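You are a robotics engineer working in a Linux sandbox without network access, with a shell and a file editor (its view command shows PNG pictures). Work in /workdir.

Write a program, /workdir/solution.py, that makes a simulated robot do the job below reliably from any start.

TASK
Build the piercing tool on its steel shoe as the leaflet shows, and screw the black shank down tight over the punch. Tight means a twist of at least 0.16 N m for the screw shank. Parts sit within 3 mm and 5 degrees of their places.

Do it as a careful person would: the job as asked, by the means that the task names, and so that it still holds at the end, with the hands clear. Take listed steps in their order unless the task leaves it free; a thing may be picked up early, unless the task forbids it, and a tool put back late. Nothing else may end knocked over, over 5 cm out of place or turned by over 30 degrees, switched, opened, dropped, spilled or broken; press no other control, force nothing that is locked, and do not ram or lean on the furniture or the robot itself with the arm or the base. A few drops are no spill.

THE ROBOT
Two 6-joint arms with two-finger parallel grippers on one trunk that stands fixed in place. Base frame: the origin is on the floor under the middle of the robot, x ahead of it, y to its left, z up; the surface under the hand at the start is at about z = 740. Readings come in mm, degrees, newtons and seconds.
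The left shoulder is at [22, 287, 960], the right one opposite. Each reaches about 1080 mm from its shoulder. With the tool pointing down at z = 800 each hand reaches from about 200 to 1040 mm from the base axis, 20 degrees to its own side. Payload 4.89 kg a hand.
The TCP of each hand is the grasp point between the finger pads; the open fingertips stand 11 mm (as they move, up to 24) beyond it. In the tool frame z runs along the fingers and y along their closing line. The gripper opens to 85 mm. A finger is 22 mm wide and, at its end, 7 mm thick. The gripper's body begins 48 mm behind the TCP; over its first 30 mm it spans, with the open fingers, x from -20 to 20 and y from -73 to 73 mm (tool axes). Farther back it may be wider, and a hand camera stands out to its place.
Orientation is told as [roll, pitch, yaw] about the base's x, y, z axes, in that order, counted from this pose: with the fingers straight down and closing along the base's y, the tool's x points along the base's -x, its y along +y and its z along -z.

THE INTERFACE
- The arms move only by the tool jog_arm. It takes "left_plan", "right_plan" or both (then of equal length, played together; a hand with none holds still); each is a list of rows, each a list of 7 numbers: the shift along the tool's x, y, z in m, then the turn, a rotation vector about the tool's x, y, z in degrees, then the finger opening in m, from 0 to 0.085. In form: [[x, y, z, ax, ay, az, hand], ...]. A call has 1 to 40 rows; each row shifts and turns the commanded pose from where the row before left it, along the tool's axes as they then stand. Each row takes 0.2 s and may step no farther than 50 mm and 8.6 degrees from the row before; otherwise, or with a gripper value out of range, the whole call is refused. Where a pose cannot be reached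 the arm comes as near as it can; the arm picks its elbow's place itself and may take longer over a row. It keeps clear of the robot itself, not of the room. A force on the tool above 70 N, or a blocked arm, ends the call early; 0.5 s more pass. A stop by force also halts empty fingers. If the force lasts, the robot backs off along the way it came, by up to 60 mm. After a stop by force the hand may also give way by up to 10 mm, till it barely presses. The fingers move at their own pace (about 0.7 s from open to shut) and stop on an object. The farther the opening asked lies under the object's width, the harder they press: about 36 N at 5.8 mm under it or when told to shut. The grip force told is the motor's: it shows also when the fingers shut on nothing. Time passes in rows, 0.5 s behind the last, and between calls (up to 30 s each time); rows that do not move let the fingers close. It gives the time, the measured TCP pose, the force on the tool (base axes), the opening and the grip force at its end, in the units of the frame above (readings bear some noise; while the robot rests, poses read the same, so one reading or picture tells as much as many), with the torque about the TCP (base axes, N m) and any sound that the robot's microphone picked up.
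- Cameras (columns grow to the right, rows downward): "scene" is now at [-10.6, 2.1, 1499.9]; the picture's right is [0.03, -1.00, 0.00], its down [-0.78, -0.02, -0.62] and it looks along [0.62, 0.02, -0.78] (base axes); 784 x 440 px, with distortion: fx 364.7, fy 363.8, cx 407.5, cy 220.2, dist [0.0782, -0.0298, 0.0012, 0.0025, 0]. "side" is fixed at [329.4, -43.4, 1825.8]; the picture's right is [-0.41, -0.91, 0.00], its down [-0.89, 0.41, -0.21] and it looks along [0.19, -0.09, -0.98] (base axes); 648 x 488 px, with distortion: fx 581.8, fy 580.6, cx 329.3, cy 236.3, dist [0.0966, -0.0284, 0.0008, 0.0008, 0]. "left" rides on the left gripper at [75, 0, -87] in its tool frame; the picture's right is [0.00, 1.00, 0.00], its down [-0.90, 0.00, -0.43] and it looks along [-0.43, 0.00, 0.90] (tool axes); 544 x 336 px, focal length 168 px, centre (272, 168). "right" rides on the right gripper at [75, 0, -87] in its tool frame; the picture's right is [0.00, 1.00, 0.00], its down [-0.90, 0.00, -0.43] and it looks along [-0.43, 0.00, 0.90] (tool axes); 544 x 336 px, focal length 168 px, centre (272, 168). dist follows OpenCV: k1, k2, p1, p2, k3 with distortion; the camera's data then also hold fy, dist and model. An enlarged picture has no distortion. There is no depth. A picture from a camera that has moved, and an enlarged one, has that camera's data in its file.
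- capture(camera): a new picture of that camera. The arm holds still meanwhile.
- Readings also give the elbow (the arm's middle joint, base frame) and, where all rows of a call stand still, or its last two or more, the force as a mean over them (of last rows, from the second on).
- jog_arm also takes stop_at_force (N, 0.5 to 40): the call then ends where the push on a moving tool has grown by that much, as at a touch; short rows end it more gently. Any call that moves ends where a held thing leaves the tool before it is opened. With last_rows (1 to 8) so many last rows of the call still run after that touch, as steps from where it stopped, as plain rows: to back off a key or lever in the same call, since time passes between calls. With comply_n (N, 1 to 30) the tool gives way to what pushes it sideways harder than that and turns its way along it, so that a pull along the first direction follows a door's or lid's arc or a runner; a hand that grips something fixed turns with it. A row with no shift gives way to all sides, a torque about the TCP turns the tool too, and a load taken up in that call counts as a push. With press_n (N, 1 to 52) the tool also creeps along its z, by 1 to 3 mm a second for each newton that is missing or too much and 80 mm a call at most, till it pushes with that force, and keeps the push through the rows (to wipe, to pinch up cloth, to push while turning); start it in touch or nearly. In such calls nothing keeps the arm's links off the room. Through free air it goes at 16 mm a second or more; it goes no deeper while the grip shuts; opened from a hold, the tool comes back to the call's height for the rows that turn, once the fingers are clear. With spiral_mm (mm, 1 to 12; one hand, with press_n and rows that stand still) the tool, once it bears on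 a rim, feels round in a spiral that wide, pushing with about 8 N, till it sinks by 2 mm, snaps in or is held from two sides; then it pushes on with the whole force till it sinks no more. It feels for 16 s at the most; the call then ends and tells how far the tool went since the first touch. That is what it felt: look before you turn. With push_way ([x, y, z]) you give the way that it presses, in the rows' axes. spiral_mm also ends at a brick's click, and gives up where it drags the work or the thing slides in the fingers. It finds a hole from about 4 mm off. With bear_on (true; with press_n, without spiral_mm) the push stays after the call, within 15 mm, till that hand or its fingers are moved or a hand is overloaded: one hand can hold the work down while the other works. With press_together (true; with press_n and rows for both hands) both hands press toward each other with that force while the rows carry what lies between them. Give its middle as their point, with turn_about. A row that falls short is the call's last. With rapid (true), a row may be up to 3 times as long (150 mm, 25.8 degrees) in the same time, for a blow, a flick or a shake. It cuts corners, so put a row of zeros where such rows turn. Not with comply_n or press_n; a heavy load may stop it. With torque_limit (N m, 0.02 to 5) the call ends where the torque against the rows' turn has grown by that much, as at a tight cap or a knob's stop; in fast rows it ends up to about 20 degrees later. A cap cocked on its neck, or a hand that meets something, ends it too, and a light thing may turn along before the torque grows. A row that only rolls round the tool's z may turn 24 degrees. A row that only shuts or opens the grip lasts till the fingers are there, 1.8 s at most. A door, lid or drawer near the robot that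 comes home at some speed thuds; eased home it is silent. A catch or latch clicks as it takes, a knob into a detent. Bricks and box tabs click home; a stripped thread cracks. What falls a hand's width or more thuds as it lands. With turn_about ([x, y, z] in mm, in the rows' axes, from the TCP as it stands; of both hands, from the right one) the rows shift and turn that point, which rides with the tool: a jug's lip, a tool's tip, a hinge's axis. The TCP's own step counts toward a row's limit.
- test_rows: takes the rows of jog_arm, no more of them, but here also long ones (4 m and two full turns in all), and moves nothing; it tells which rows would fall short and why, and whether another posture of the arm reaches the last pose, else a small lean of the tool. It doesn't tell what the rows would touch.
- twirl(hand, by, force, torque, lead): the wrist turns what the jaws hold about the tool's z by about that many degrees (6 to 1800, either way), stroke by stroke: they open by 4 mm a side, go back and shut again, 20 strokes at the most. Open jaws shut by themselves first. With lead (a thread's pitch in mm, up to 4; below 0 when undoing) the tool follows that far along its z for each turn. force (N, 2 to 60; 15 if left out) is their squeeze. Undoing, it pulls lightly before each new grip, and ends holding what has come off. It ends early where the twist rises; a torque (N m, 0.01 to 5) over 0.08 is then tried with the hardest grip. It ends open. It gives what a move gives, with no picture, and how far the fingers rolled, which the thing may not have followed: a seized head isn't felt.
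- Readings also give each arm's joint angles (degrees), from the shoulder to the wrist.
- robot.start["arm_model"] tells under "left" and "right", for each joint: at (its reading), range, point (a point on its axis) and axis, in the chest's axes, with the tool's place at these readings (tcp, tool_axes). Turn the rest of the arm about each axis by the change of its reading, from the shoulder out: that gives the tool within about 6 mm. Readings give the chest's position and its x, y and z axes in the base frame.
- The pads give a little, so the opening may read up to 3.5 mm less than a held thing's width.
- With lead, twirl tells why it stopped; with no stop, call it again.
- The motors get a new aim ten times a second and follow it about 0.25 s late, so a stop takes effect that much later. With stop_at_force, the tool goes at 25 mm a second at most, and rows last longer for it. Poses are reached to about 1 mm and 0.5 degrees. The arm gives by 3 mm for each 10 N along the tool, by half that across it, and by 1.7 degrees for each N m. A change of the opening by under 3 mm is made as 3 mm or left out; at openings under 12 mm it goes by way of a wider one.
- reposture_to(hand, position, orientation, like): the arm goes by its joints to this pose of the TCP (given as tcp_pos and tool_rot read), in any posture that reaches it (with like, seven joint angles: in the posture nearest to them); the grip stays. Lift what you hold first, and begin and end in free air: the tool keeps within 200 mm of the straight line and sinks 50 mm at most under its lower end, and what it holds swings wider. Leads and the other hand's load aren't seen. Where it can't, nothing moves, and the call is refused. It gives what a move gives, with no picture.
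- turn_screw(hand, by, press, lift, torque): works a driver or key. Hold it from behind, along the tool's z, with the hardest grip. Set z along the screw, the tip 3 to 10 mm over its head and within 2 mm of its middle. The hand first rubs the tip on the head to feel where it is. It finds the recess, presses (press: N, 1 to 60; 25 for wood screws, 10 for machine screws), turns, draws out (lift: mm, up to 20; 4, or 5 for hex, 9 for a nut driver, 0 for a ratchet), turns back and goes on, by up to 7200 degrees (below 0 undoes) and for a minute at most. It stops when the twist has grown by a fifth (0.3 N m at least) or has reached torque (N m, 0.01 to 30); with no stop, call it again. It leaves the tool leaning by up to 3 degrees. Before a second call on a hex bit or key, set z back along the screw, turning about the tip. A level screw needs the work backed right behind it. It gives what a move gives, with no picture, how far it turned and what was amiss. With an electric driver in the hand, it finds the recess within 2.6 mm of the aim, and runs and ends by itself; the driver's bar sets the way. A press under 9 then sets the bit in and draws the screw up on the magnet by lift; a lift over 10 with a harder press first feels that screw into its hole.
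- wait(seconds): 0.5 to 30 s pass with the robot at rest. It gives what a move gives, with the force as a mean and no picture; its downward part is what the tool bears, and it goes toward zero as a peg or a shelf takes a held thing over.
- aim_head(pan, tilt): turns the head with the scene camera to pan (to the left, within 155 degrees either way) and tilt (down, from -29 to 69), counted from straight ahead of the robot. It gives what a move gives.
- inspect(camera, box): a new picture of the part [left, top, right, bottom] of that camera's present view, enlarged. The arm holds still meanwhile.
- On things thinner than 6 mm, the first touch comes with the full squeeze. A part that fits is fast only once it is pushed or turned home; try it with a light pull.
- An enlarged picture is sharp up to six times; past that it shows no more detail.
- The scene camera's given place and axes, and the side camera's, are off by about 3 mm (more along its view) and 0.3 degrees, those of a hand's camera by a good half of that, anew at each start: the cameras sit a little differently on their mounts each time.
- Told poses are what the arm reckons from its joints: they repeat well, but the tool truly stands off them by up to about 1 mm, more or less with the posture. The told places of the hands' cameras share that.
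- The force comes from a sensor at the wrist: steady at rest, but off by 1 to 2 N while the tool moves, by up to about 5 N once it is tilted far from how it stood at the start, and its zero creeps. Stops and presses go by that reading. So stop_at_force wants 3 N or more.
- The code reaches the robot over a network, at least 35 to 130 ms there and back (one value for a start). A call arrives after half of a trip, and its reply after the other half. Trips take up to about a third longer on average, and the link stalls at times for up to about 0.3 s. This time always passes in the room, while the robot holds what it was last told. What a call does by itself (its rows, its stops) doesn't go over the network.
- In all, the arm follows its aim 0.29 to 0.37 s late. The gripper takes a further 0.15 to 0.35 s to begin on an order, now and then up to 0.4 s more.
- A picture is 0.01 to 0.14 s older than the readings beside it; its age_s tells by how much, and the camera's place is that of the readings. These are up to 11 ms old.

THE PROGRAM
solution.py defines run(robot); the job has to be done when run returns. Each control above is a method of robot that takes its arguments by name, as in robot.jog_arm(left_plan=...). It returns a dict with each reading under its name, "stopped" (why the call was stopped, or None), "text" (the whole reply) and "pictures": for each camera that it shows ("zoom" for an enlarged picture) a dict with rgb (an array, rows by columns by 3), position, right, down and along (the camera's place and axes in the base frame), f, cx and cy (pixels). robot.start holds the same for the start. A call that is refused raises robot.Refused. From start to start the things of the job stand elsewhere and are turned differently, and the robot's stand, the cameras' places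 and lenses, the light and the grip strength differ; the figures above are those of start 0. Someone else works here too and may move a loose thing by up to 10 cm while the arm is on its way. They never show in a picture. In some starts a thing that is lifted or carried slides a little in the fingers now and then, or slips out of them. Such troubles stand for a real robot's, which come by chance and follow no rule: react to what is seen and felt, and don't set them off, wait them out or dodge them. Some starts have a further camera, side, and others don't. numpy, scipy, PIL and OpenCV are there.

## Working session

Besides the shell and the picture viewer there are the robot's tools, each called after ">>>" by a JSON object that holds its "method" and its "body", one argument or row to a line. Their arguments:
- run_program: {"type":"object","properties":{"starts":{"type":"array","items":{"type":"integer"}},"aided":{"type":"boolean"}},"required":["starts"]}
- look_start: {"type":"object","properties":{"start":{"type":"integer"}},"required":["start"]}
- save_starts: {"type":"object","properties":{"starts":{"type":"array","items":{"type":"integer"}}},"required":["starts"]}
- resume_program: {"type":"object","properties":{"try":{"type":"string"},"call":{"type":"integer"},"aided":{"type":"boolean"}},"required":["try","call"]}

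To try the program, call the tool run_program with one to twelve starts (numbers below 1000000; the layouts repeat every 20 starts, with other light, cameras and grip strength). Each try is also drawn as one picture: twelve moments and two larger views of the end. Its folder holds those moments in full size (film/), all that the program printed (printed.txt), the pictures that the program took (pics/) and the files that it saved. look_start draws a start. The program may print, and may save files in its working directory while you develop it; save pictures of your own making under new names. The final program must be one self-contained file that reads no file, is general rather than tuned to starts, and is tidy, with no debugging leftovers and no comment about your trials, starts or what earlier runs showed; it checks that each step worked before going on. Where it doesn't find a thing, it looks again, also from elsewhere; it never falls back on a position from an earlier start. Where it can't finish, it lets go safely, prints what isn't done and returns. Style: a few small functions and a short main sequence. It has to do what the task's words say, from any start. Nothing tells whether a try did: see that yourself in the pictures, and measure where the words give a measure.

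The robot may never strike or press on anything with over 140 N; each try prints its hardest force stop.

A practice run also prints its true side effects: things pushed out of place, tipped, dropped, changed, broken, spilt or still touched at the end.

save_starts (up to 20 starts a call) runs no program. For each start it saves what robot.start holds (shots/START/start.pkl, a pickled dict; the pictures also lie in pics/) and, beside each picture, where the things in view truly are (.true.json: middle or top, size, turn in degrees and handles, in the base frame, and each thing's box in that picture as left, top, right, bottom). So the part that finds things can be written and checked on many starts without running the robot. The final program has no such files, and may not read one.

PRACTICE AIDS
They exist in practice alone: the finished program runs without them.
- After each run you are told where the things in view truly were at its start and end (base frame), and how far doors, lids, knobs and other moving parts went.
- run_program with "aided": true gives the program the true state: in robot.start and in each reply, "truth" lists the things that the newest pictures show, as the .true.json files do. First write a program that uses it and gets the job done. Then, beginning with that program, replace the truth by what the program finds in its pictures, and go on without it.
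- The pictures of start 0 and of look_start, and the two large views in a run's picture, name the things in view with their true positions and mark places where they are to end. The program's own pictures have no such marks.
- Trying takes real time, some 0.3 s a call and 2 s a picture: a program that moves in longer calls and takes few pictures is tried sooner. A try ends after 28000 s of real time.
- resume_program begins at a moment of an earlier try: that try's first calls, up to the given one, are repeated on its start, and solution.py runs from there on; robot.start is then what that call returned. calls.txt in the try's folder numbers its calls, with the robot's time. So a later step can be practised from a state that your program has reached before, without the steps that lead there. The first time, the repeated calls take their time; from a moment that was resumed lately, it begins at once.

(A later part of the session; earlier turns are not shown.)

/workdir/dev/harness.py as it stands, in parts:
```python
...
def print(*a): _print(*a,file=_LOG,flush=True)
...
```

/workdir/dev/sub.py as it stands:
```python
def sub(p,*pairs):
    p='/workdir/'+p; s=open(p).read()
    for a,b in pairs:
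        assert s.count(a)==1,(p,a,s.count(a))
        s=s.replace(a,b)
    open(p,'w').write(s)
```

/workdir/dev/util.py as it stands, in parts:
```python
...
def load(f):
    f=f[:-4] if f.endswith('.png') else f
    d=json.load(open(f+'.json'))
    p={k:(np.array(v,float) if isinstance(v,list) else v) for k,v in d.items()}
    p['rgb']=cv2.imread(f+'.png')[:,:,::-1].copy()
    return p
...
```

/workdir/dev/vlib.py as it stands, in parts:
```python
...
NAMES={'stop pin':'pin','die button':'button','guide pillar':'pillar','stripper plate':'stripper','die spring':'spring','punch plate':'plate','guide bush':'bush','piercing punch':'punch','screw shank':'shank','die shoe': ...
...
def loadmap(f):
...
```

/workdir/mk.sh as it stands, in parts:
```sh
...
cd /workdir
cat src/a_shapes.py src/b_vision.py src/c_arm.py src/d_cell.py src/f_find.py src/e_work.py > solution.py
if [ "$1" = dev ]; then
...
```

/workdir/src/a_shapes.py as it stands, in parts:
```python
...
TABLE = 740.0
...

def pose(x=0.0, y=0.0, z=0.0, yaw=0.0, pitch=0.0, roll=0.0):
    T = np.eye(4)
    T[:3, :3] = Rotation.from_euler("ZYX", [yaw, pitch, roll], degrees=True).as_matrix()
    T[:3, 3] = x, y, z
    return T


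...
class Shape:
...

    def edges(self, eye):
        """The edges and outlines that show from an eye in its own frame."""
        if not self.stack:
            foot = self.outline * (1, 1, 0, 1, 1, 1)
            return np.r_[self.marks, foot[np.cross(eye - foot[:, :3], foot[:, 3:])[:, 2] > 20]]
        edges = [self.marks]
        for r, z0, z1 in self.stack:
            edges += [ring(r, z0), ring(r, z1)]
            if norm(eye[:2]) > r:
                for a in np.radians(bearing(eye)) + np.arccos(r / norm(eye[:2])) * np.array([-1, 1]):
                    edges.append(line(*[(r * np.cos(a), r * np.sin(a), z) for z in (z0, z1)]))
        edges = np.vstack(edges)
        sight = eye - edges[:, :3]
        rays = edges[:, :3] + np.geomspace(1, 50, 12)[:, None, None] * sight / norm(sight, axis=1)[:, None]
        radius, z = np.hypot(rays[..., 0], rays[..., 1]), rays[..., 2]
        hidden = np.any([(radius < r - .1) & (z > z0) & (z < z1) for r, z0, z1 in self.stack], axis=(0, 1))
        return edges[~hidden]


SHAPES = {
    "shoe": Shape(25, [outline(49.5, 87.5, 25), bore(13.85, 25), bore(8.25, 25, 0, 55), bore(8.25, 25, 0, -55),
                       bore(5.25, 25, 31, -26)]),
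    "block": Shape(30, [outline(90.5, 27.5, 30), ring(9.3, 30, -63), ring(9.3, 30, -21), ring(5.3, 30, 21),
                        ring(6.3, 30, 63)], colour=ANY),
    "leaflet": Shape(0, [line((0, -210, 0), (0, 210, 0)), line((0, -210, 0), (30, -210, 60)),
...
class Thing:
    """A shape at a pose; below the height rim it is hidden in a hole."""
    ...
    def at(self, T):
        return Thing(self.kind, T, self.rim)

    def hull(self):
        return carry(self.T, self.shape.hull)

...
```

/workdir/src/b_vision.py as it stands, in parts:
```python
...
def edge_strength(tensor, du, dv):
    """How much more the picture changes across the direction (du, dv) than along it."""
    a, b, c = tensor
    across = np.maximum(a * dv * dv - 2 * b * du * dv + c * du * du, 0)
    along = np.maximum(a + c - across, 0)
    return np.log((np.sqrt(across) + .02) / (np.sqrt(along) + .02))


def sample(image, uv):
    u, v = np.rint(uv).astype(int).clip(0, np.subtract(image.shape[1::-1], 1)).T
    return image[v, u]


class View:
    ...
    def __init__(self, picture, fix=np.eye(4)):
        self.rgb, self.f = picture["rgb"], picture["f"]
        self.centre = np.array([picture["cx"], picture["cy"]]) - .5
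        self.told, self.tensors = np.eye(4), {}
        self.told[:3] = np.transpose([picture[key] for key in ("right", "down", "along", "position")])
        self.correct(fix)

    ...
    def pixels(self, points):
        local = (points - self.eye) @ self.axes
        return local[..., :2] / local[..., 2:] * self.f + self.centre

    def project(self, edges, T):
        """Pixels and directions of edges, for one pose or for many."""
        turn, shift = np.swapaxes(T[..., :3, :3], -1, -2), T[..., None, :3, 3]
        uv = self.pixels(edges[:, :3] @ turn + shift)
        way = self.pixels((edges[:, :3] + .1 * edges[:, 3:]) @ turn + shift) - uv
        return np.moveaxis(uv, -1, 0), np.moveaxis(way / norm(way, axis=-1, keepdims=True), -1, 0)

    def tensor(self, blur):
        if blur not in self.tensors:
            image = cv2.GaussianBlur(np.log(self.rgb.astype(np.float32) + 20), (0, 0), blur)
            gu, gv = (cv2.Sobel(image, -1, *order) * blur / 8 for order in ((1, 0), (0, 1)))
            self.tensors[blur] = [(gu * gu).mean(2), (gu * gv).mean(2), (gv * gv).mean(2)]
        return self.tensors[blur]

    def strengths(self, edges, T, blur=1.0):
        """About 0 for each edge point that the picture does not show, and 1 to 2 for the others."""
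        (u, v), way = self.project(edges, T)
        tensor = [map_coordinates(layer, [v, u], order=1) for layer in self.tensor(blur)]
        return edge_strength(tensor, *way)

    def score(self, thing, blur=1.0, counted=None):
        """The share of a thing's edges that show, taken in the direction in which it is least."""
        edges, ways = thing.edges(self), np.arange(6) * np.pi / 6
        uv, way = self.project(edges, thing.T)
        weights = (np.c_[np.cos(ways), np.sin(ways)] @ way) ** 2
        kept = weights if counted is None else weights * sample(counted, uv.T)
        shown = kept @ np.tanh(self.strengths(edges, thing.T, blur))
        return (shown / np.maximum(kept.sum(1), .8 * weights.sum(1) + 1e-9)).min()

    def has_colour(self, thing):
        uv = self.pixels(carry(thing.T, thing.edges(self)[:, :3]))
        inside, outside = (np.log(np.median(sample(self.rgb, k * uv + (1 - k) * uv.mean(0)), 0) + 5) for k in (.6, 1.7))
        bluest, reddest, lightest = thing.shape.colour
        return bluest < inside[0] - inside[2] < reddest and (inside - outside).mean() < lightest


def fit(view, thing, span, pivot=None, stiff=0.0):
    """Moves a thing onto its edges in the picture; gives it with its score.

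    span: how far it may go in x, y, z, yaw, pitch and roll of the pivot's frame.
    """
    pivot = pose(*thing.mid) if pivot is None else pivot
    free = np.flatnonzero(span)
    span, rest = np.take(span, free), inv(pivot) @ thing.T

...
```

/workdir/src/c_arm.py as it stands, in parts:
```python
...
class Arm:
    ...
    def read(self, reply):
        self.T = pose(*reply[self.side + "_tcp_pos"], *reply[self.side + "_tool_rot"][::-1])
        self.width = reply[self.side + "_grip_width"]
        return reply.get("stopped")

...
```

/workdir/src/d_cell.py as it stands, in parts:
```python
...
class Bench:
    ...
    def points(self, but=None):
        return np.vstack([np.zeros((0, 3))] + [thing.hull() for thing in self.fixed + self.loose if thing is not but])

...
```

View /tmp/m.png

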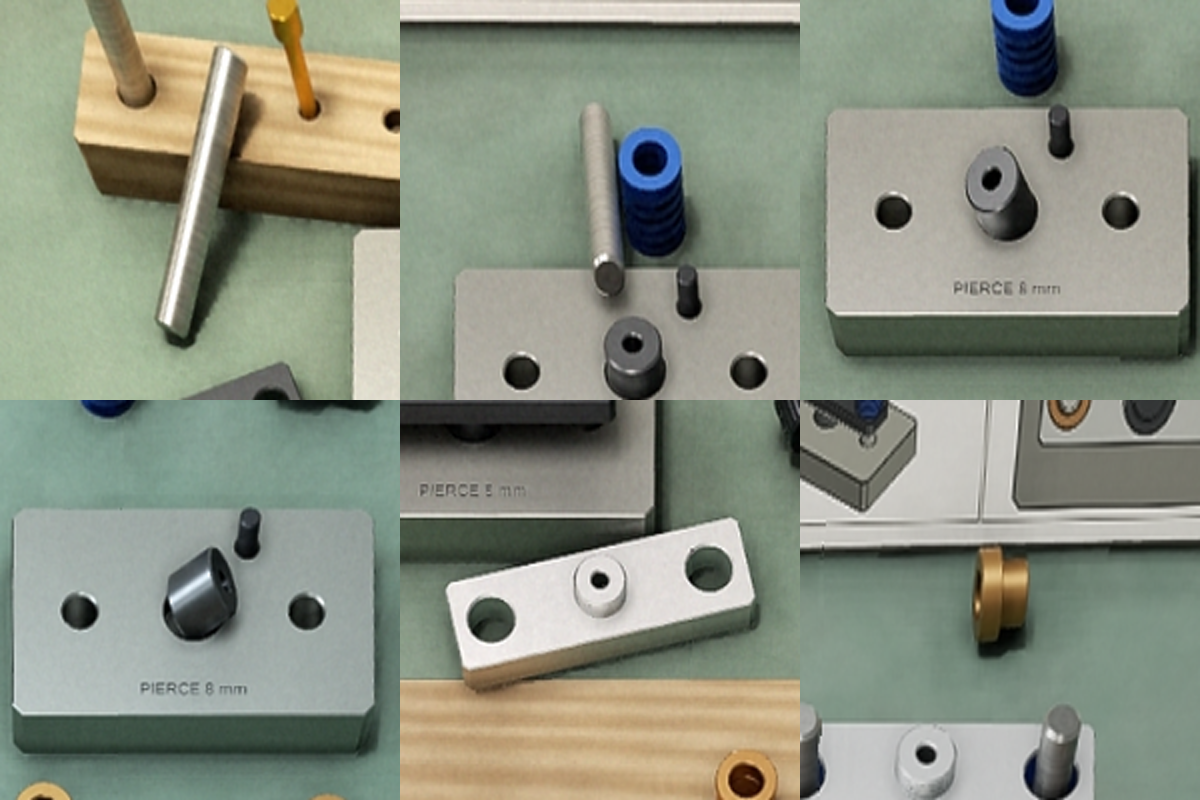

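```bash
cd /workdir && python3 - <<'EOF'
exec(open('dev/sub.py').read())
s=open('src/b_vision.py').read()
i=s.index('def fit(view')
s=s[:i]+'''def fit(views, thing, span, pivot=None, stiff=0.0):
    """Moves a thing onto its edges in the pictures; gives it with its score.

    span: how far it may go in x, y, z, yaw, pitch and roll of the pivot's frame.
    """
    pivot = pose(*thing.mid) if pivot is None else pivot
    free = np.flatnonzero(span)
    span, rest = np.take(span, free), inv(pivot) @ thing.T

    def moved(offsets):
        full = np.zeros((len(offsets), 6))
        full[:, free] = offsets
        D = np.tile(np.eye(4), (len(full), 1, 1))
        D[:, :3, :3], D[:, :3, 3] = Rotation.from_euler("ZYX", full[:, 3:], degrees=True).as_matrix(), full[:, :3]
        return pivot @ D @ rest

    def costs(offsets, edges, blur):
        T = moved(offsets)
        shown = np.mean([view.strengths(e, T, blur).mean(1) for view, e in zip(views, edges)], 0)
        return stiff * np.log1p(offsets ** 2).sum(1) - shown

    def cost_and_slope(q, edges, blur):
        c = costs(q + np.r_[[0 * q], np.eye(len(q)) * .02, np.eye(len(q)) * -.02], edges, blur)
        return c[0], (c[1:len(q) + 1] - c[len(q) + 1:]) / .04

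    coarse = round(max(1., .6 * views[0].f / norm(thing.mid - views[0].eye)), 1)
    reach = span // 1.5 * (len(span) < 4)
    grid = np.array(list(itertools.product(*[np.arange(-n, n + 1) * 1.5 for n in reach])))
    q = grid[np.argmin(costs(grid, [thing.edges(view) for view in views], coarse))]
    for blur in sorted({coarse, max(1., coarse / 2), 1.}, reverse=True):
        edges = [thing.at(moved([q])[0]).edges(view) for view in views]
        q = minimize(cost_and_slope, q, (edges, blur), "L-BFGS-B", True, bounds=np.c_[-span - 1, span + 1],
                     options={"maxiter": 25}).x
    thing = thing.at(moved([q])[0])
    return thing, np.mean([view.score(thing) for view in views])


class Map(View):
    """Pictures from one place, redrawn as one that looks straight down, 1 mm a pixel on the table."""

    def __init__(self, views, low, high):
        eye, corner = views[0].eye, np.subtract(low, 200)
        x, y = np.mgrid[corner[0]:high[0] + 250, corner[1]:high[1] + 200]
        rgba = np.zeros((*x.shape, 4), np.uint8)
        for view in views:
            uv = view.pixels(np.dstack([x, y, np.full(x.shape, TABLE)])).astype(np.float32)
            cv2.remap(cv2.cvtColor(view.rgb, cv2.COLOR_RGB2RGBA), uv, None, cv2.INTER_LINEAR, rgba,
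                      cv2.BORDER_TRANSPARENT)
        cy, cx = eye[:2] - corner + .5
        super().__init__(dict(rgb=rgba[..., :3], f=eye[2] - TABLE, cx=cx, cy=cy, position=eye,
                              right=(0, 1, 0), down=(1, 0, 0), along=(0, 0, -1)))
        self.low, self.high = low, high
        self.layers = np.tanh([edge_strength(self.tensor(1.6), np.cos(a), np.sin(a))
                               for a in np.arange(12, dtype=np.float32) * np.pi / 12])
        self.keep(cv2.erode(rgba[..., 3] // 255, np.ones((9, 9))))

    def keep(self, mask):
        """Leaves only the edges within a mask to be searched."""
        self.open *= mask
        self.layers *= mask

    def outline(self, thing):
        return cv2.convexHull(self.pixels(thing.hull()).astype(np.int32))

    def hide(self, *things):
        mask = np.ones_like(self.open)
        for thing in things:
            if thing.shape.flat:
                for u, v in self.project(thing.edges(self), thing.T)[0].T.astype(int):
                    cv2.circle(mask, (u, v), 3, 0, -1)
            else:
                cv2.fillConvexPoly(mask, self.outline(thing), 0)
                cv2.polylines(mask, [self.outline(thing)], True, 0, 4)
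        self.keep(mask)

    def matcher(self, point, shifts):
        """A function that tells how well a thing at this point matches when it is moved by each of the shifts."""
        steps = np.rint(self.pixels(point + shifts) - self.pixels(point)).astype(int)[:, ::-1]
        first = steps.min(0)
        windows = sliding_window_view(self.layers, np.ptp(steps, axis=0) + 1, axis=(1, 2))

        def matches(thing):
            edges = thing.edges(self)
            (u, v), (du, dv) = self.project(edges[::len(edges) // 60 + 1], thing.T)
            way = np.rint(np.arctan2(dv, du) * 12 / np.pi).astype(int) % 12
            corner = np.clip(np.rint([v, u]).T.astype(int) + first, 0, np.subtract(windows.shape[1:3], 1))
            return windows[(way, *corner.T)].mean(0)[tuple((steps - first).T)]
        return matches


def search(charts, kind, turns, points, shifts):
    """Likely poses of a kind of thing: turned in any of these ways, with its middle near one of the points."""
    found = []
    for point in points:
        matchers = [chart.matcher(point, shifts) for chart in charts]
        for turn in turns:
            thing = Thing(kind, turn @ pose(*-SHAPES[kind].mid))
            thing = thing.shifted(point)
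            scores = sum(matches(thing) for matches in matchers)
            found.append((scores.max(), thing.shifted(shifts[scores.argmax()])))
    found = [thing for _, thing in sorted(found, key=lambda pair: -pair[0])[:500]]
    return sorted(found, key=lambda thing: -sum(chart.score(thing, 1.6) for chart in charts))

'''
s=s.replace('''        self.told, self.tensors = np.eye(4), {}
''','''        self.told, self.tensors, self.open = np.eye(4), {}, np.ones(self.rgb.shape[:2], np.uint8)
''')
s=s.replace("def score(self, thing, blur=1.0, counted=None):","def score(self, thing, blur=1.0):").replace("kept = weights if counted is None else weights * sample(counted, uv.T)","kept = weights * sample(self.open, uv.T)")
open('src/b_vision.py','w').write(s)
sub('src/a_shapes.py',
('''def pose(x=0.0, y=0.0, z=0.0, yaw=0.0, pitch=0.0, roll=0.0):
    T = np.eye(4)
    T[:3, :3] = Rotation.from_euler("ZYX", [yaw, pitch, roll], degrees=True).as_matrix()
''','''def pose(x=0.0, y=0.0, z=0.0, yaw=0.0, pitch=0.0, roll=0.0):
    T = np.eye(4)
    if yaw or pitch or roll:
        T[:3, :3] = Rotation.from_euler("ZYX", [yaw, pitch, roll], degrees=True).as_matrix()
'''),
('''    def hull(self):''','''    def shifted(self, by):
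        return self.at(pose(*by) @ self.T)

    def hull(self):'''),
('''    def edges(self, eye):''','''    def turns(self, fineness, pitches=None):
        """Its attitudes, in steps that move its far ends by about that many mm."""
        step = np.degrees(fineness / norm(self.hull - self.mid, axis=1).max())
        if self.flat:
            leans = [(0, 0)] if pitches else itertools.product((-20, -10, 0, 10, 20), (-25, 0, 25))
            return [pose(0, 0, 0, yaw, *lean) for lean in leans for yaw in np.arange(0, 360 if pitches else 180, step)]
        most = 90 if len(self.stack) == 1 else 180
        return [pose(yaw=yaw, pitch=pitch) for pitch in pitches or np.linspace(0, most, int(most / step) + 2)
                for yaw in np.arange(0, 360, step / (abs(np.sin(np.radians(pitch))) + 1e-9))]

    def edges(self, eye):'''))
EOF
cat > dev/vt9.py <<'EOF'
exec(open('dev/vlib.py').read())
# cache true poses and false candidates for scoring tests
def head(run,n): return next(f for f in sorted(glob.glob(f'runs/{run}/map*.pkl')) if int(f[-8:-4])>n and len(pickle.load(open(f,'rb'))['views'])==4)
cases=[(head('014_start43',133),['pillar','shank']),(head('014_start26',215),['pillar','shank','pin']),(head('014_start26',103),['button']),(head('014_start27',121),['button','shank']),(head('014_start28',294),['bush','shank','punch']),(head('014_start28',382),['punch']),(head('013_start25',325),['shank','pin','button'])]
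out=[]
G=np.mgrid[-40:41:2,-40:41:2,:1].reshape(3,-1).T
for f,kinds in cases[int(sys.argv[1])::2]:
  for kind in kinds:
    t0=time.time(); m,d=loadmap(f); sh=SHAPES[kind]
    tr=[t for t in d['truth'] if NAMES.get(t['name'])==kind]
    t=max(tr,key=lambda t:t['tilt']); c=np.array(t['centre'])
    true=search([m],kind,sh.turns(2,[max(t['tilt'],.001)]),[c],np.mgrid[-4:5:1,-4:5:1,:1].reshape(3,-1).T)[0]
    true=fit([m],true,(1.5,1.5,0,3,0,0))[0]
    known=[Thing(*k) for k in d['fixed']+d['loose']]; known=[k for k in known if not (k.kind==kind and norm(k.mid-c)<10)]
    m.hide(*known); op=m.open.copy(); m.hide(true)
    sy=known[0].mid[1]
    pts=[np.array((x,y,765.)) for x in range(320,960,80) for y in np.arange(sy-380,sy+550,80)]
    c_=search([m],kind,sh.turns(8),pts,G); fl=[]
    for x in c_:
        if m.has_colour(x) and all(norm(x.mid-o.mid)>12 for o in fl): fl.append(x)
        if len(fl)>=25: break
    fl=[fit([m],x,(1.5,1.5,0,3,0,0))[0] for x in fl]
    print(f,kind,t['tilt'],round(time.time()-t0),flush=True)
    out.append((f,kind,t['tilt'],true.T,[x.T for x in fl],np.packbits(op),np.packbits(m.open)))
pickle.dump(out,open(f'/tmp/bench{sys.argv[1]}.pkl','wb'))
EOF
export OMP_NUM_THREADS=1 OPENBLAS_NUM_THREADS=1; (python3 dev/vt9.py 0 & python3 dev/vt9.py 1; wait)
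```

```text
runs/014_start43/map0142.pkl pillar 114 39
runs/014_start26/map0224.pkl pillar 106 39
runs/014_start43/map0142.pkl shank 102 22
runs/014_start26/map0224.pkl shank 102 23
runs/014_start26/map0112.pkl button 17 9
runs/014_start26/map0224.pkl pin 0 8
runs/014_start27/map0130.pkl button 54 8
runs/014_start28/map0303.pkl bush 90 16
runs/014_start27/map0130.pkl shank 102 30
runs/014_start28/map0303.pkl shank 102 27
runs/014_start28/map0406.pkl punch 0 38
runs/014_start28/map0303.pkl punch 0 38
runs/013_start25/map0332.pkl shank 102 20
runs/013_start25/map0332.pkl pin 0 5
runs/013_start25/map0332.pkl button 0 5
```

```bash
cd /workdir; ls; wc -l src/*.py dev/*.py; cat mk.sh; cat src/a_shapes.py
```

```text
__pycache__
dev
lg.sh
mk.sh
mont.py
pics
runs
shots
solution.py
src
st.sh
start0
tab.py
   185 src/a_shapes.py
   173 src/b_vision.py
    85 src/c_arm.py
   121 src/d_cell.py
   232 src/e_work.py
   139 src/f_find.py
    46 dev/base0.py
    34 dev/col1.py
   200 dev/core.py
    16 dev/dbg.py
    65 dev/exp1.py
    55 dev/exp2.py
    24 dev/exp3.py
   201 dev/exp4.py
    17 dev/exp5.py
    56 dev/geo1.py
    26 dev/geo2.py
    28 dev/geo3.py
    27 dev/geo4.py
    91 dev/harness.py
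     6 dev/sub.py
    25 dev/util.py
    27 dev/vlib.py
    21 dev/vt1.py
    21 dev/vt2.py
    14 dev/vt3.py
     8 dev/vt4.py
    13 dev/vt5.py
    21 dev/vt6.py
    15 dev/vt7.py
    12 dev/vt8.py
    25 dev/vt9.py
  2029 total
#!/bin/bash
# mk.sh            -> final file
# mk.sh dev [DROPS] [KINDS] [WHERE] [SAVE] -> with the practice harness
cd /workdir
cat src/a_shapes.py src/b_vision.py src/c_arm.py src/d_cell.py src/f_find.py src/e_work.py > solution.py
if [ "$1" = dev ]; then
  echo "_DROPS=${2:-0}; _DROP_KINDS='${3:-pin button pillar stripper spring plate bush punch shank}'.split(); _DROP_IN=tuple('${4:-travel>move}'.split()); _SAVE=${5:-0}" >> solution.py
  cat dev/harness.py >> solution.py
fi
python3 -m py_compile solution.py && wc -l solution.py
"""Builds the piercing tool on its steel shoe and screws the shank down tight.

Lengths are in mm, angles in degrees, poses are 4 x 4 matrices in the base frame.
A hand's frame has z up along the fingers, y along their closing line and the camera at -x.
"""
import itertools
from collections import Counter

import cv2
import numpy as np
from numpy.lib.stride_tricks import sliding_window_view
from numpy.linalg import inv, norm
from scipy.ndimage import map_coordinates, maximum_filter
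from scipy.optimize import minimize
from scipy.spatial.transform import Rotation

TABLE = 740.0


# ---------------------------------------------------------------- poses

def pose(x=0.0, y=0.0, z=0.0, yaw=0.0, pitch=0.0, roll=0.0):
    T = np.eye(4)
    if yaw or pitch or roll:
        T[:3, :3] = Rotation.from_euler("ZYX", [yaw, pitch, roll], degrees=True).as_matrix()
    T[:3, 3] = x, y, z
    return T


def numbers(T):
    return np.r_[T[:3, 3], Rotation.from_matrix(T[:3, :3]).as_euler("ZYX", degrees=True)]


def carry(T, points):
    return points @ T[:3, :3].T + T[:3, 3]


def raised(T, height):
    return pose(z=height) @ T


def tilt(T):
    return np.degrees(np.arccos(np.clip(T[2, 2], -1, 1)))


def bearing(vector):
    return np.degrees(np.arctan2(vector[1], vector[0]))


# ---------------------------------------------------------------- parts

def ring(r, z, x=0.0, y=0.0):
    """An edge is a row of points, each followed by its tangent."""
    a = np.linspace(0, 2 * np.pi, int(16 + 2 * r), endpoint=False)
    return np.c_[x + r * np.cos(a), y + r * np.sin(a), z + 0 * a, -np.sin(a), np.cos(a), 0 * a]


def line(a, b):
    way = np.subtract(b, a)
    points = np.linspace(a, b, int(12 + norm(way) / 6))[1:-1]
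    return np.c_[points, np.tile(way / norm(way), (len(points), 1))]


def bore(r, z, x=0.0, y=0.0):
    return np.r_[ring(r + 1, z, x, y), ring(r, z - np.sign(z - 1), x, y)]


def outline(x, y, z):
    corners = [(x, y, z), (-x, y, z), (-x, -y, z), (x, -y, z)]
    return np.vstack([line(corners[i - 1], corners[i]) for i in range(4)])


# least and most log(red / blue), and most log(brightness / that of the surroundings)
STEEL, BLACK, BLUE, GOLD, ANY = (-.3, .65, 9), (-.35, .45, -.3), (-9, -.4, 9), (.45, 9, .1), (-9, 9, 9)


class Shape:
    """A thing as it stands upright, with its foot at the origin.

    stack: its cylinders (radius, from, to); marks: its other edges; face: more of its surface;
    tilts: the ways it can rest, the usual one first; width, depth: how it is gripped from
    above; hold: where on its axis it is gripped when it lies.
    """

    def __init__(self, height, marks, stack=(), face=(), colour=STEEL, tilts=(0,), width=0, depth=0, hold=0):
        self.height, self.marks, self.stack, self.colour = height, np.vstack(marks), stack, colour
        self.tilts, self.width, self.depth, self.hold = tilts, width, depth, hold
        self.mid, self.outline, self.flat = np.array([0, 0, height / 2]), marks[0], not (stack or face)
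        if self.flat:
            face = [self.outline * (k, k, 1, 1, 1, 1) for k in (.4, .7)] + [self.outline * (1, 1, 0, 1, 1, 1)]
        hoops = [ring(r, z) for r, a, b in stack for z in np.linspace(a, b, int(b - a) // 8 + 2)]
        self.hull = np.vstack([self.marks, *hoops, *face])[:, :3]

    def rest(self, yaw, pitch):
        """Its pose on the plane z = 0, with its middle over the origin."""
        T = pose(yaw=yaw, pitch=pitch) @ pose(*-self.mid)
        return raised(T, -carry(T, self.hull)[:, 2].min())

    def turns(self, fineness, pitches=None):
        """Its attitudes, in steps that move its far ends by about that many mm."""
        step = np.degrees(fineness / norm(self.hull - self.mid, axis=1).max())
        if self.flat:
            leans = [(0, 0)] if pitches else itertools.product((-20, -10, 0, 10, 20), (-25, 0, 25))
            return [pose(0, 0, 0, yaw, *lean) for lean in leans for yaw in np.arange(0, 360 if pitches else 180, step)]
        most = 90 if len(self.stack) == 1 else 180
        return [pose(yaw=yaw, pitch=pitch) for pitch in pitches or np.linspace(0, most, int(most / step) + 2)
                for yaw in np.arange(0, 360, step / (abs(np.sin(np.radians(pitch))) + 1e-9))]

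    def edges(self, eye):
        """The edges and outlines that show from an eye in its own frame."""
        if not self.stack:
            foot = self.outline * (1, 1, 0, 1, 1, 1)
            return np.r_[self.marks, foot[np.cross(eye - foot[:, :3], foot[:, 3:])[:, 2] > 20]]
        edges = [self.marks]
        for r, z0, z1 in self.stack:
            edges += [ring(r, z0), ring(r, z1)]
            if norm(eye[:2]) > r:
                for a in np.radians(bearing(eye)) + np.arccos(r / norm(eye[:2])) * np.array([-1, 1]):
                    edges.append(line(*[(r * np.cos(a), r * np.sin(a), z) for z in (z0, z1)]))
        edges = np.vstack(edges)
        sight = eye - edges[:, :3]
        rays = edges[:, :3] + np.geomspace(1, 50, 12)[:, None, None] * sight / norm(sight, axis=1)[:, None]
        radius, z = np.hypot(rays[..., 0], rays[..., 1]), rays[..., 2]
        hidden = np.any([(radius < r - .1) & (z > z0) & (z < z1) for r, z0, z1 in self.stack], axis=(0, 1))
        return edges[~hidden]


SHAPES = {
    "shoe": Shape(25, [outline(49.5, 87.5, 25), bore(13.85, 25), bore(8.25, 25, 0, 55), bore(8.25, 25, 0, -55),
                       bore(5.25, 25, 31, -26)]),
    "block": Shape(30, [outline(90.5, 27.5, 30), ring(9.3, 30, -63), ring(9.3, 30, -21), ring(5.3, 30, 21),
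                        ring(6.3, 30, 63)], colour=ANY),
    "leaflet": Shape(0, [line((0, -210, 0), (0, 210, 0)), line((0, -210, 0), (30, -210, 60)),
                         line((0, 210, 0), (30, 210, 60))],
                     face=[line((x, -215, 2 * x), (x, 215, 2 * x)) for x in range(0, 140, 7)], colour=ANY),
    "pin": Shape(30, [ring(4.2, 0), ring(4.2, 30)], [(5, .8, 29.2)], colour=BLACK,
                 tilts=(0, 90), width=10, depth=11, hold=15),
    "button": Shape(24, [ring(12.7, 0), ring(12.7, 24), bore(4.25, 0), bore(4.25, 24)], [(13.5, .8, 23.2)],
                    tilts=(0, 90), width=27, depth=11, hold=15),
    "pillar": Shape(113, [ring(6.5, 0), ring(6.5, 113)], [(8, 1.5, 111.5)],
                    tilts=(0, 90), width=16, depth=26, hold=53),
    "stripper": Shape(12, [outline(69.5, 18.5, 12), bore(8.4, 12, 55), bore(8.4, 12, -55), bore(4.5, 12)],
                      width=38, depth=9.5),
    "spring": Shape(32, [ring(8.5, 0), ring(8.5, 32)], [(15, 0, 32)], colour=BLUE,
                    tilts=(0, 90), width=30, depth=18, hold=17),
    "plate": Shape(14, [outline(73.5, 21.5, 14), bore(11.25, 14, 55), bore(11.25, 14, -55), ring(12.5, 21),
                        ring(11.5, 22), bore(4.25, 22)], width=44, depth=11.5),
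    "bush": Shape(23, [ring(10.2, 0), ring(14.2, 23), bore(8.3, 0), bore(8.3, 23)], [(11, .8, 13), (15, 13, 22.2)],
                  colour=GOLD, tilts=(0, 73, 90, 180), width=30, depth=9, hold=17),
    "punch": Shape(74, [ring(6.2, 74)], [(4, .5, 62), (7, 62, 73.2)], colour=GOLD,
                   tilts=(0, 87.2, 180), width=14, depth=11, hold=63),
    "shank": Shape(48, [ring(10.5, 48), ring(12.5, 0)], [(18, 1, 21), (12.5, 22, 46)], colour=BLACK,
                   tilts=(102.1, 0, 90, 180), width=36, depth=40, hold=16),
}


class Thing:
    """A shape at a pose; below the height rim it is hidden in a hole."""

    def __init__(self, kind, T, rim=0.0):
        self.kind, self.shape, self.T, self.rim = kind, SHAPES[kind], T, rim
        self.mid = carry(T, self.shape.mid)

    def at(self, T):
        return Thing(self.kind, T, self.rim)

    def shifted(self, by):
        return self.at(pose(*by) @ self.T)

    def hull(self):
        return carry(self.T, self.shape.hull)

    def edges(self, view):
        edges = self.shape.edges(carry(inv(self.T), view.eye))
        return edges[carry(self.T, edges[:, :3])[:, 2] > self.rim]

    def is_like(self, other):
        return self.kind == other.kind and norm(self.mid - other.mid) < 5 and self.T[:3, 2] @ other.T[:3, 2] > .95

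    def covers(self, point):
        """Whether a point lies over or under it."""
        hull = self.hull()[:, :2].astype(np.float32)
        return cv2.pointPolygonTest(cv2.convexHull(hull), (float(point[0]), float(point[1])), False) > 0
```

```bash
cd /workdir; cat src/b_vision.py
```

```text
# ---------------------------------------------------------------- vision

def edge_strength(tensor, du, dv):
    """How much more the picture changes across the direction (du, dv) than along it."""
    a, b, c = tensor
    across = np.maximum(a * dv * dv - 2 * b * du * dv + c * du * du, 0)
    along = np.maximum(a + c - across, 0)
    return np.log((np.sqrt(across) + .02) / (np.sqrt(along) + .02))


def sample(image, uv):
    u, v = np.rint(uv).astype(int).clip(0, np.subtract(image.shape[1::-1], 1)).T
    return image[v, u]


class View:
    """A picture and its pinhole camera; fix corrects the camera's told pose."""

    def __init__(self, picture, fix=np.eye(4)):
        self.rgb, self.f = picture["rgb"], picture["f"]
        self.centre = np.array([picture["cx"], picture["cy"]]) - .5
        self.told, self.tensors, self.open = np.eye(4), {}, np.ones(self.rgb.shape[:2], np.uint8)
        self.told[:3] = np.transpose([picture[key] for key in ("right", "down", "along", "position")])
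        self.correct(fix)

    def correct(self, fix):
        T = self.told @ fix
        self.axes, self.eye = T[:3, :3], T[:3, 3]

    def pixels(self, points):
        local = (points - self.eye) @ self.axes
        return local[..., :2] / local[..., 2:] * self.f + self.centre

    def project(self, edges, T):
        """Pixels and directions of edges, for one pose or for many."""
        turn, shift = np.swapaxes(T[..., :3, :3], -1, -2), T[..., None, :3, 3]
        uv = self.pixels(edges[:, :3] @ turn + shift)
        way = self.pixels((edges[:, :3] + .1 * edges[:, 3:]) @ turn + shift) - uv
        return np.moveaxis(uv, -1, 0), np.moveaxis(way / norm(way, axis=-1, keepdims=True), -1, 0)

    def tensor(self, blur):
        if blur not in self.tensors:
            image = cv2.GaussianBlur(np.log(self.rgb.astype(np.float32) + 20), (0, 0), blur)
            gu, gv = (cv2.Sobel(image, -1, *order) * blur / 8 for order in ((1, 0), (0, 1)))
            self.tensors[blur] = [(gu * gu).mean(2), (gu * gv).mean(2), (gv * gv).mean(2)]
        return self.tensors[blur]

    def strengths(self, edges, T, blur=1.0):
        """About 0 for each edge point that the picture does not show, and 1 to 2 for the others."""
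        (u, v), way = self.project(edges, T)
        tensor = [map_coordinates(layer, [v, u], order=1) for layer in self.tensor(blur)]
        return edge_strength(tensor, *way)

    def score(self, thing, blur=1.0):
        """The share of a thing's edges that show, taken in the direction in which it is least."""
        edges, ways = thing.edges(self), np.arange(6) * np.pi / 6
        uv, way = self.project(edges, thing.T)
        weights = (np.c_[np.cos(ways), np.sin(ways)] @ way) ** 2
        kept = weights * sample(self.open, uv.T)
        shown = kept @ np.tanh(self.strengths(edges, thing.T, blur))
        return (shown / np.maximum(kept.sum(1), .8 * weights.sum(1) + 1e-9)).min()

    def has_colour(self, thing):
        uv = self.pixels(carry(thing.T, thing.edges(self)[:, :3]))
        inside, outside = (np.log(np.median(sample(self.rgb, k * uv + (1 - k) * uv.mean(0)), 0) + 5) for k in (.6, 1.7))
        bluest, reddest, lightest = thing.shape.colour
        return bluest < inside[0] - inside[2] < reddest and (inside - outside).mean() < lightest


def fit(views, thing, span, pivot=None, stiff=0.0):
    """Moves a thing onto its edges in the pictures; gives it with its score.

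    span: how far it may go in x, y, z, yaw, pitch and roll of the pivot's frame.
    """
    pivot = pose(*thing.mid) if pivot is None else pivot
    free = np.flatnonzero(span)
    span, rest = np.take(span, free), inv(pivot) @ thing.T

    def moved(offsets):
        full = np.zeros((len(offsets), 6))
        full[:, free] = offsets
        D = np.tile(np.eye(4), (len(full), 1, 1))
        D[:, :3, :3], D[:, :3, 3] = Rotation.from_euler("ZYX", full[:, 3:], degrees=True).as_matrix(), full[:, :3]
        return pivot @ D @ rest

    def costs(offsets, edges, blur):
        T = moved(offsets)
        shown = np.mean([view.strengths(e, T, blur).mean(1) for view, e in zip(views, edges)], 0)
        return stiff * np.log1p(offsets ** 2).sum(1) - shown

    def cost_and_slope(q, edges, blur):
        c = costs(q + np.r_[[0 * q], np.eye(len(q)) * .02, np.eye(len(q)) * -.02], edges, blur)
        return c[0], (c[1:len(q) + 1] - c[len(q) + 1:]) / .04

    coarse = round(max(1., .6 * views[0].f / norm(thing.mid - views[0].eye)), 1)
    reach = span // 1.5 * (len(span) < 4)
    grid = np.array(list(itertools.product(*[np.arange(-n, n + 1) * 1.5 for n in reach])))
    q = grid[np.argmin(costs(grid, [thing.edges(view) for view in views], coarse))]
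    for blur in sorted({coarse, max(1., coarse / 2), 1.}, reverse=True):
        edges = [thing.at(moved([q])[0]).edges(view) for view in views]
        q = minimize(cost_and_slope, q, (edges, blur), "L-BFGS-B", True, bounds=np.c_[-span - 1, span + 1],
                     options={"maxiter": 25}).x
    thing = thing.at(moved([q])[0])
    return thing, np.mean([view.score(thing) for view in views])


class Map(View):
    """Pictures from one place, redrawn as one that looks straight down, 1 mm a pixel on the table."""

    def __init__(self, views, low, high):
        eye, corner = views[0].eye, np.subtract(low, 200)
        x, y = np.mgrid[corner[0]:high[0] + 250, corner[1]:high[1] + 200]
        rgba = np.zeros((*x.shape, 4), np.uint8)
        for view in views:
            uv = view.pixels(np.dstack([x, y, np.full(x.shape, TABLE)])).astype(np.float32)
            cv2.remap(cv2.cvtColor(view.rgb, cv2.COLOR_RGB2RGBA), uv, None, cv2.INTER_LINEAR, rgba,
                      cv2.BORDER_TRANSPARENT)
        cy, cx = eye[:2] - corner + .5
        super().__init__(dict(rgb=rgba[..., :3], f=eye[2] - TABLE, cx=cx, cy=cy, position=eye,
                              right=(0, 1, 0), down=(1, 0, 0), along=(0, 0, -1)))
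        self.low, self.high = low, high
        self.layers = np.tanh([edge_strength(self.tensor(1.6), np.cos(a), np.sin(a))
                               for a in np.arange(12, dtype=np.float32) * np.pi / 12])
        self.keep(cv2.erode(rgba[..., 3] // 255, np.ones((9, 9))))

    def keep(self, mask):
        """Leaves only the edges within a mask to be searched."""
        self.open *= mask
        self.layers *= mask

    def outline(self, thing):
        return cv2.convexHull(self.pixels(thing.hull()).astype(np.int32))

    def hide(self, *things):
        mask = np.ones_like(self.open)
        for thing in things:
            if thing.shape.flat:
                for u, v in self.project(thing.edges(self), thing.T)[0].T.astype(int):
                    cv2.circle(mask, (u, v), 3, 0, -1)
            else:
                cv2.fillConvexPoly(mask, self.outline(thing), 0)
                cv2.polylines(mask, [self.outline(thing)], True, 0, 4)
        self.keep(mask)

    def matcher(self, point, shifts):
        """A function that tells how well a thing at this point matches when it is moved by each of the shifts."""
        steps = np.rint(self.pixels(point + shifts) - self.pixels(point)).astype(int)[:, ::-1]
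        first = steps.min(0)
        windows = sliding_window_view(self.layers, np.ptp(steps, axis=0) + 1, axis=(1, 2))

        def matches(thing):
            edges = thing.edges(self)
            (u, v), (du, dv) = self.project(edges[::len(edges) // 60 + 1], thing.T)
            way = np.rint(np.arctan2(dv, du) * 12 / np.pi).astype(int) % 12
            corner = np.clip(np.rint([v, u]).T.astype(int) + first, 0, np.subtract(windows.shape[1:3], 1))
            return windows[(way, *corner.T)].mean(0)[tuple((steps - first).T)]
        return matches


def search(charts, kind, turns, points, shifts):
    """Likely poses of a kind of thing: turned in any of these ways, with its middle near one of the points."""
    found = []
    for point in points:
        matchers = [chart.matcher(point, shifts) for chart in charts]
        for turn in turns:
            thing = Thing(kind, turn @ pose(*-SHAPES[kind].mid))
            thing = thing.shifted(point)
            scores = sum(matches(thing) for matches in matchers)
            found.append((scores.max(), thing.shifted(shifts[scores.argmax()])))
    found = [thing for _, thing in sorted(found, key=lambda pair: -pair[0])[:500]]
    return sorted(found, key=lambda thing: -sum(chart.score(thing, 1.6) for chart in charts))
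```

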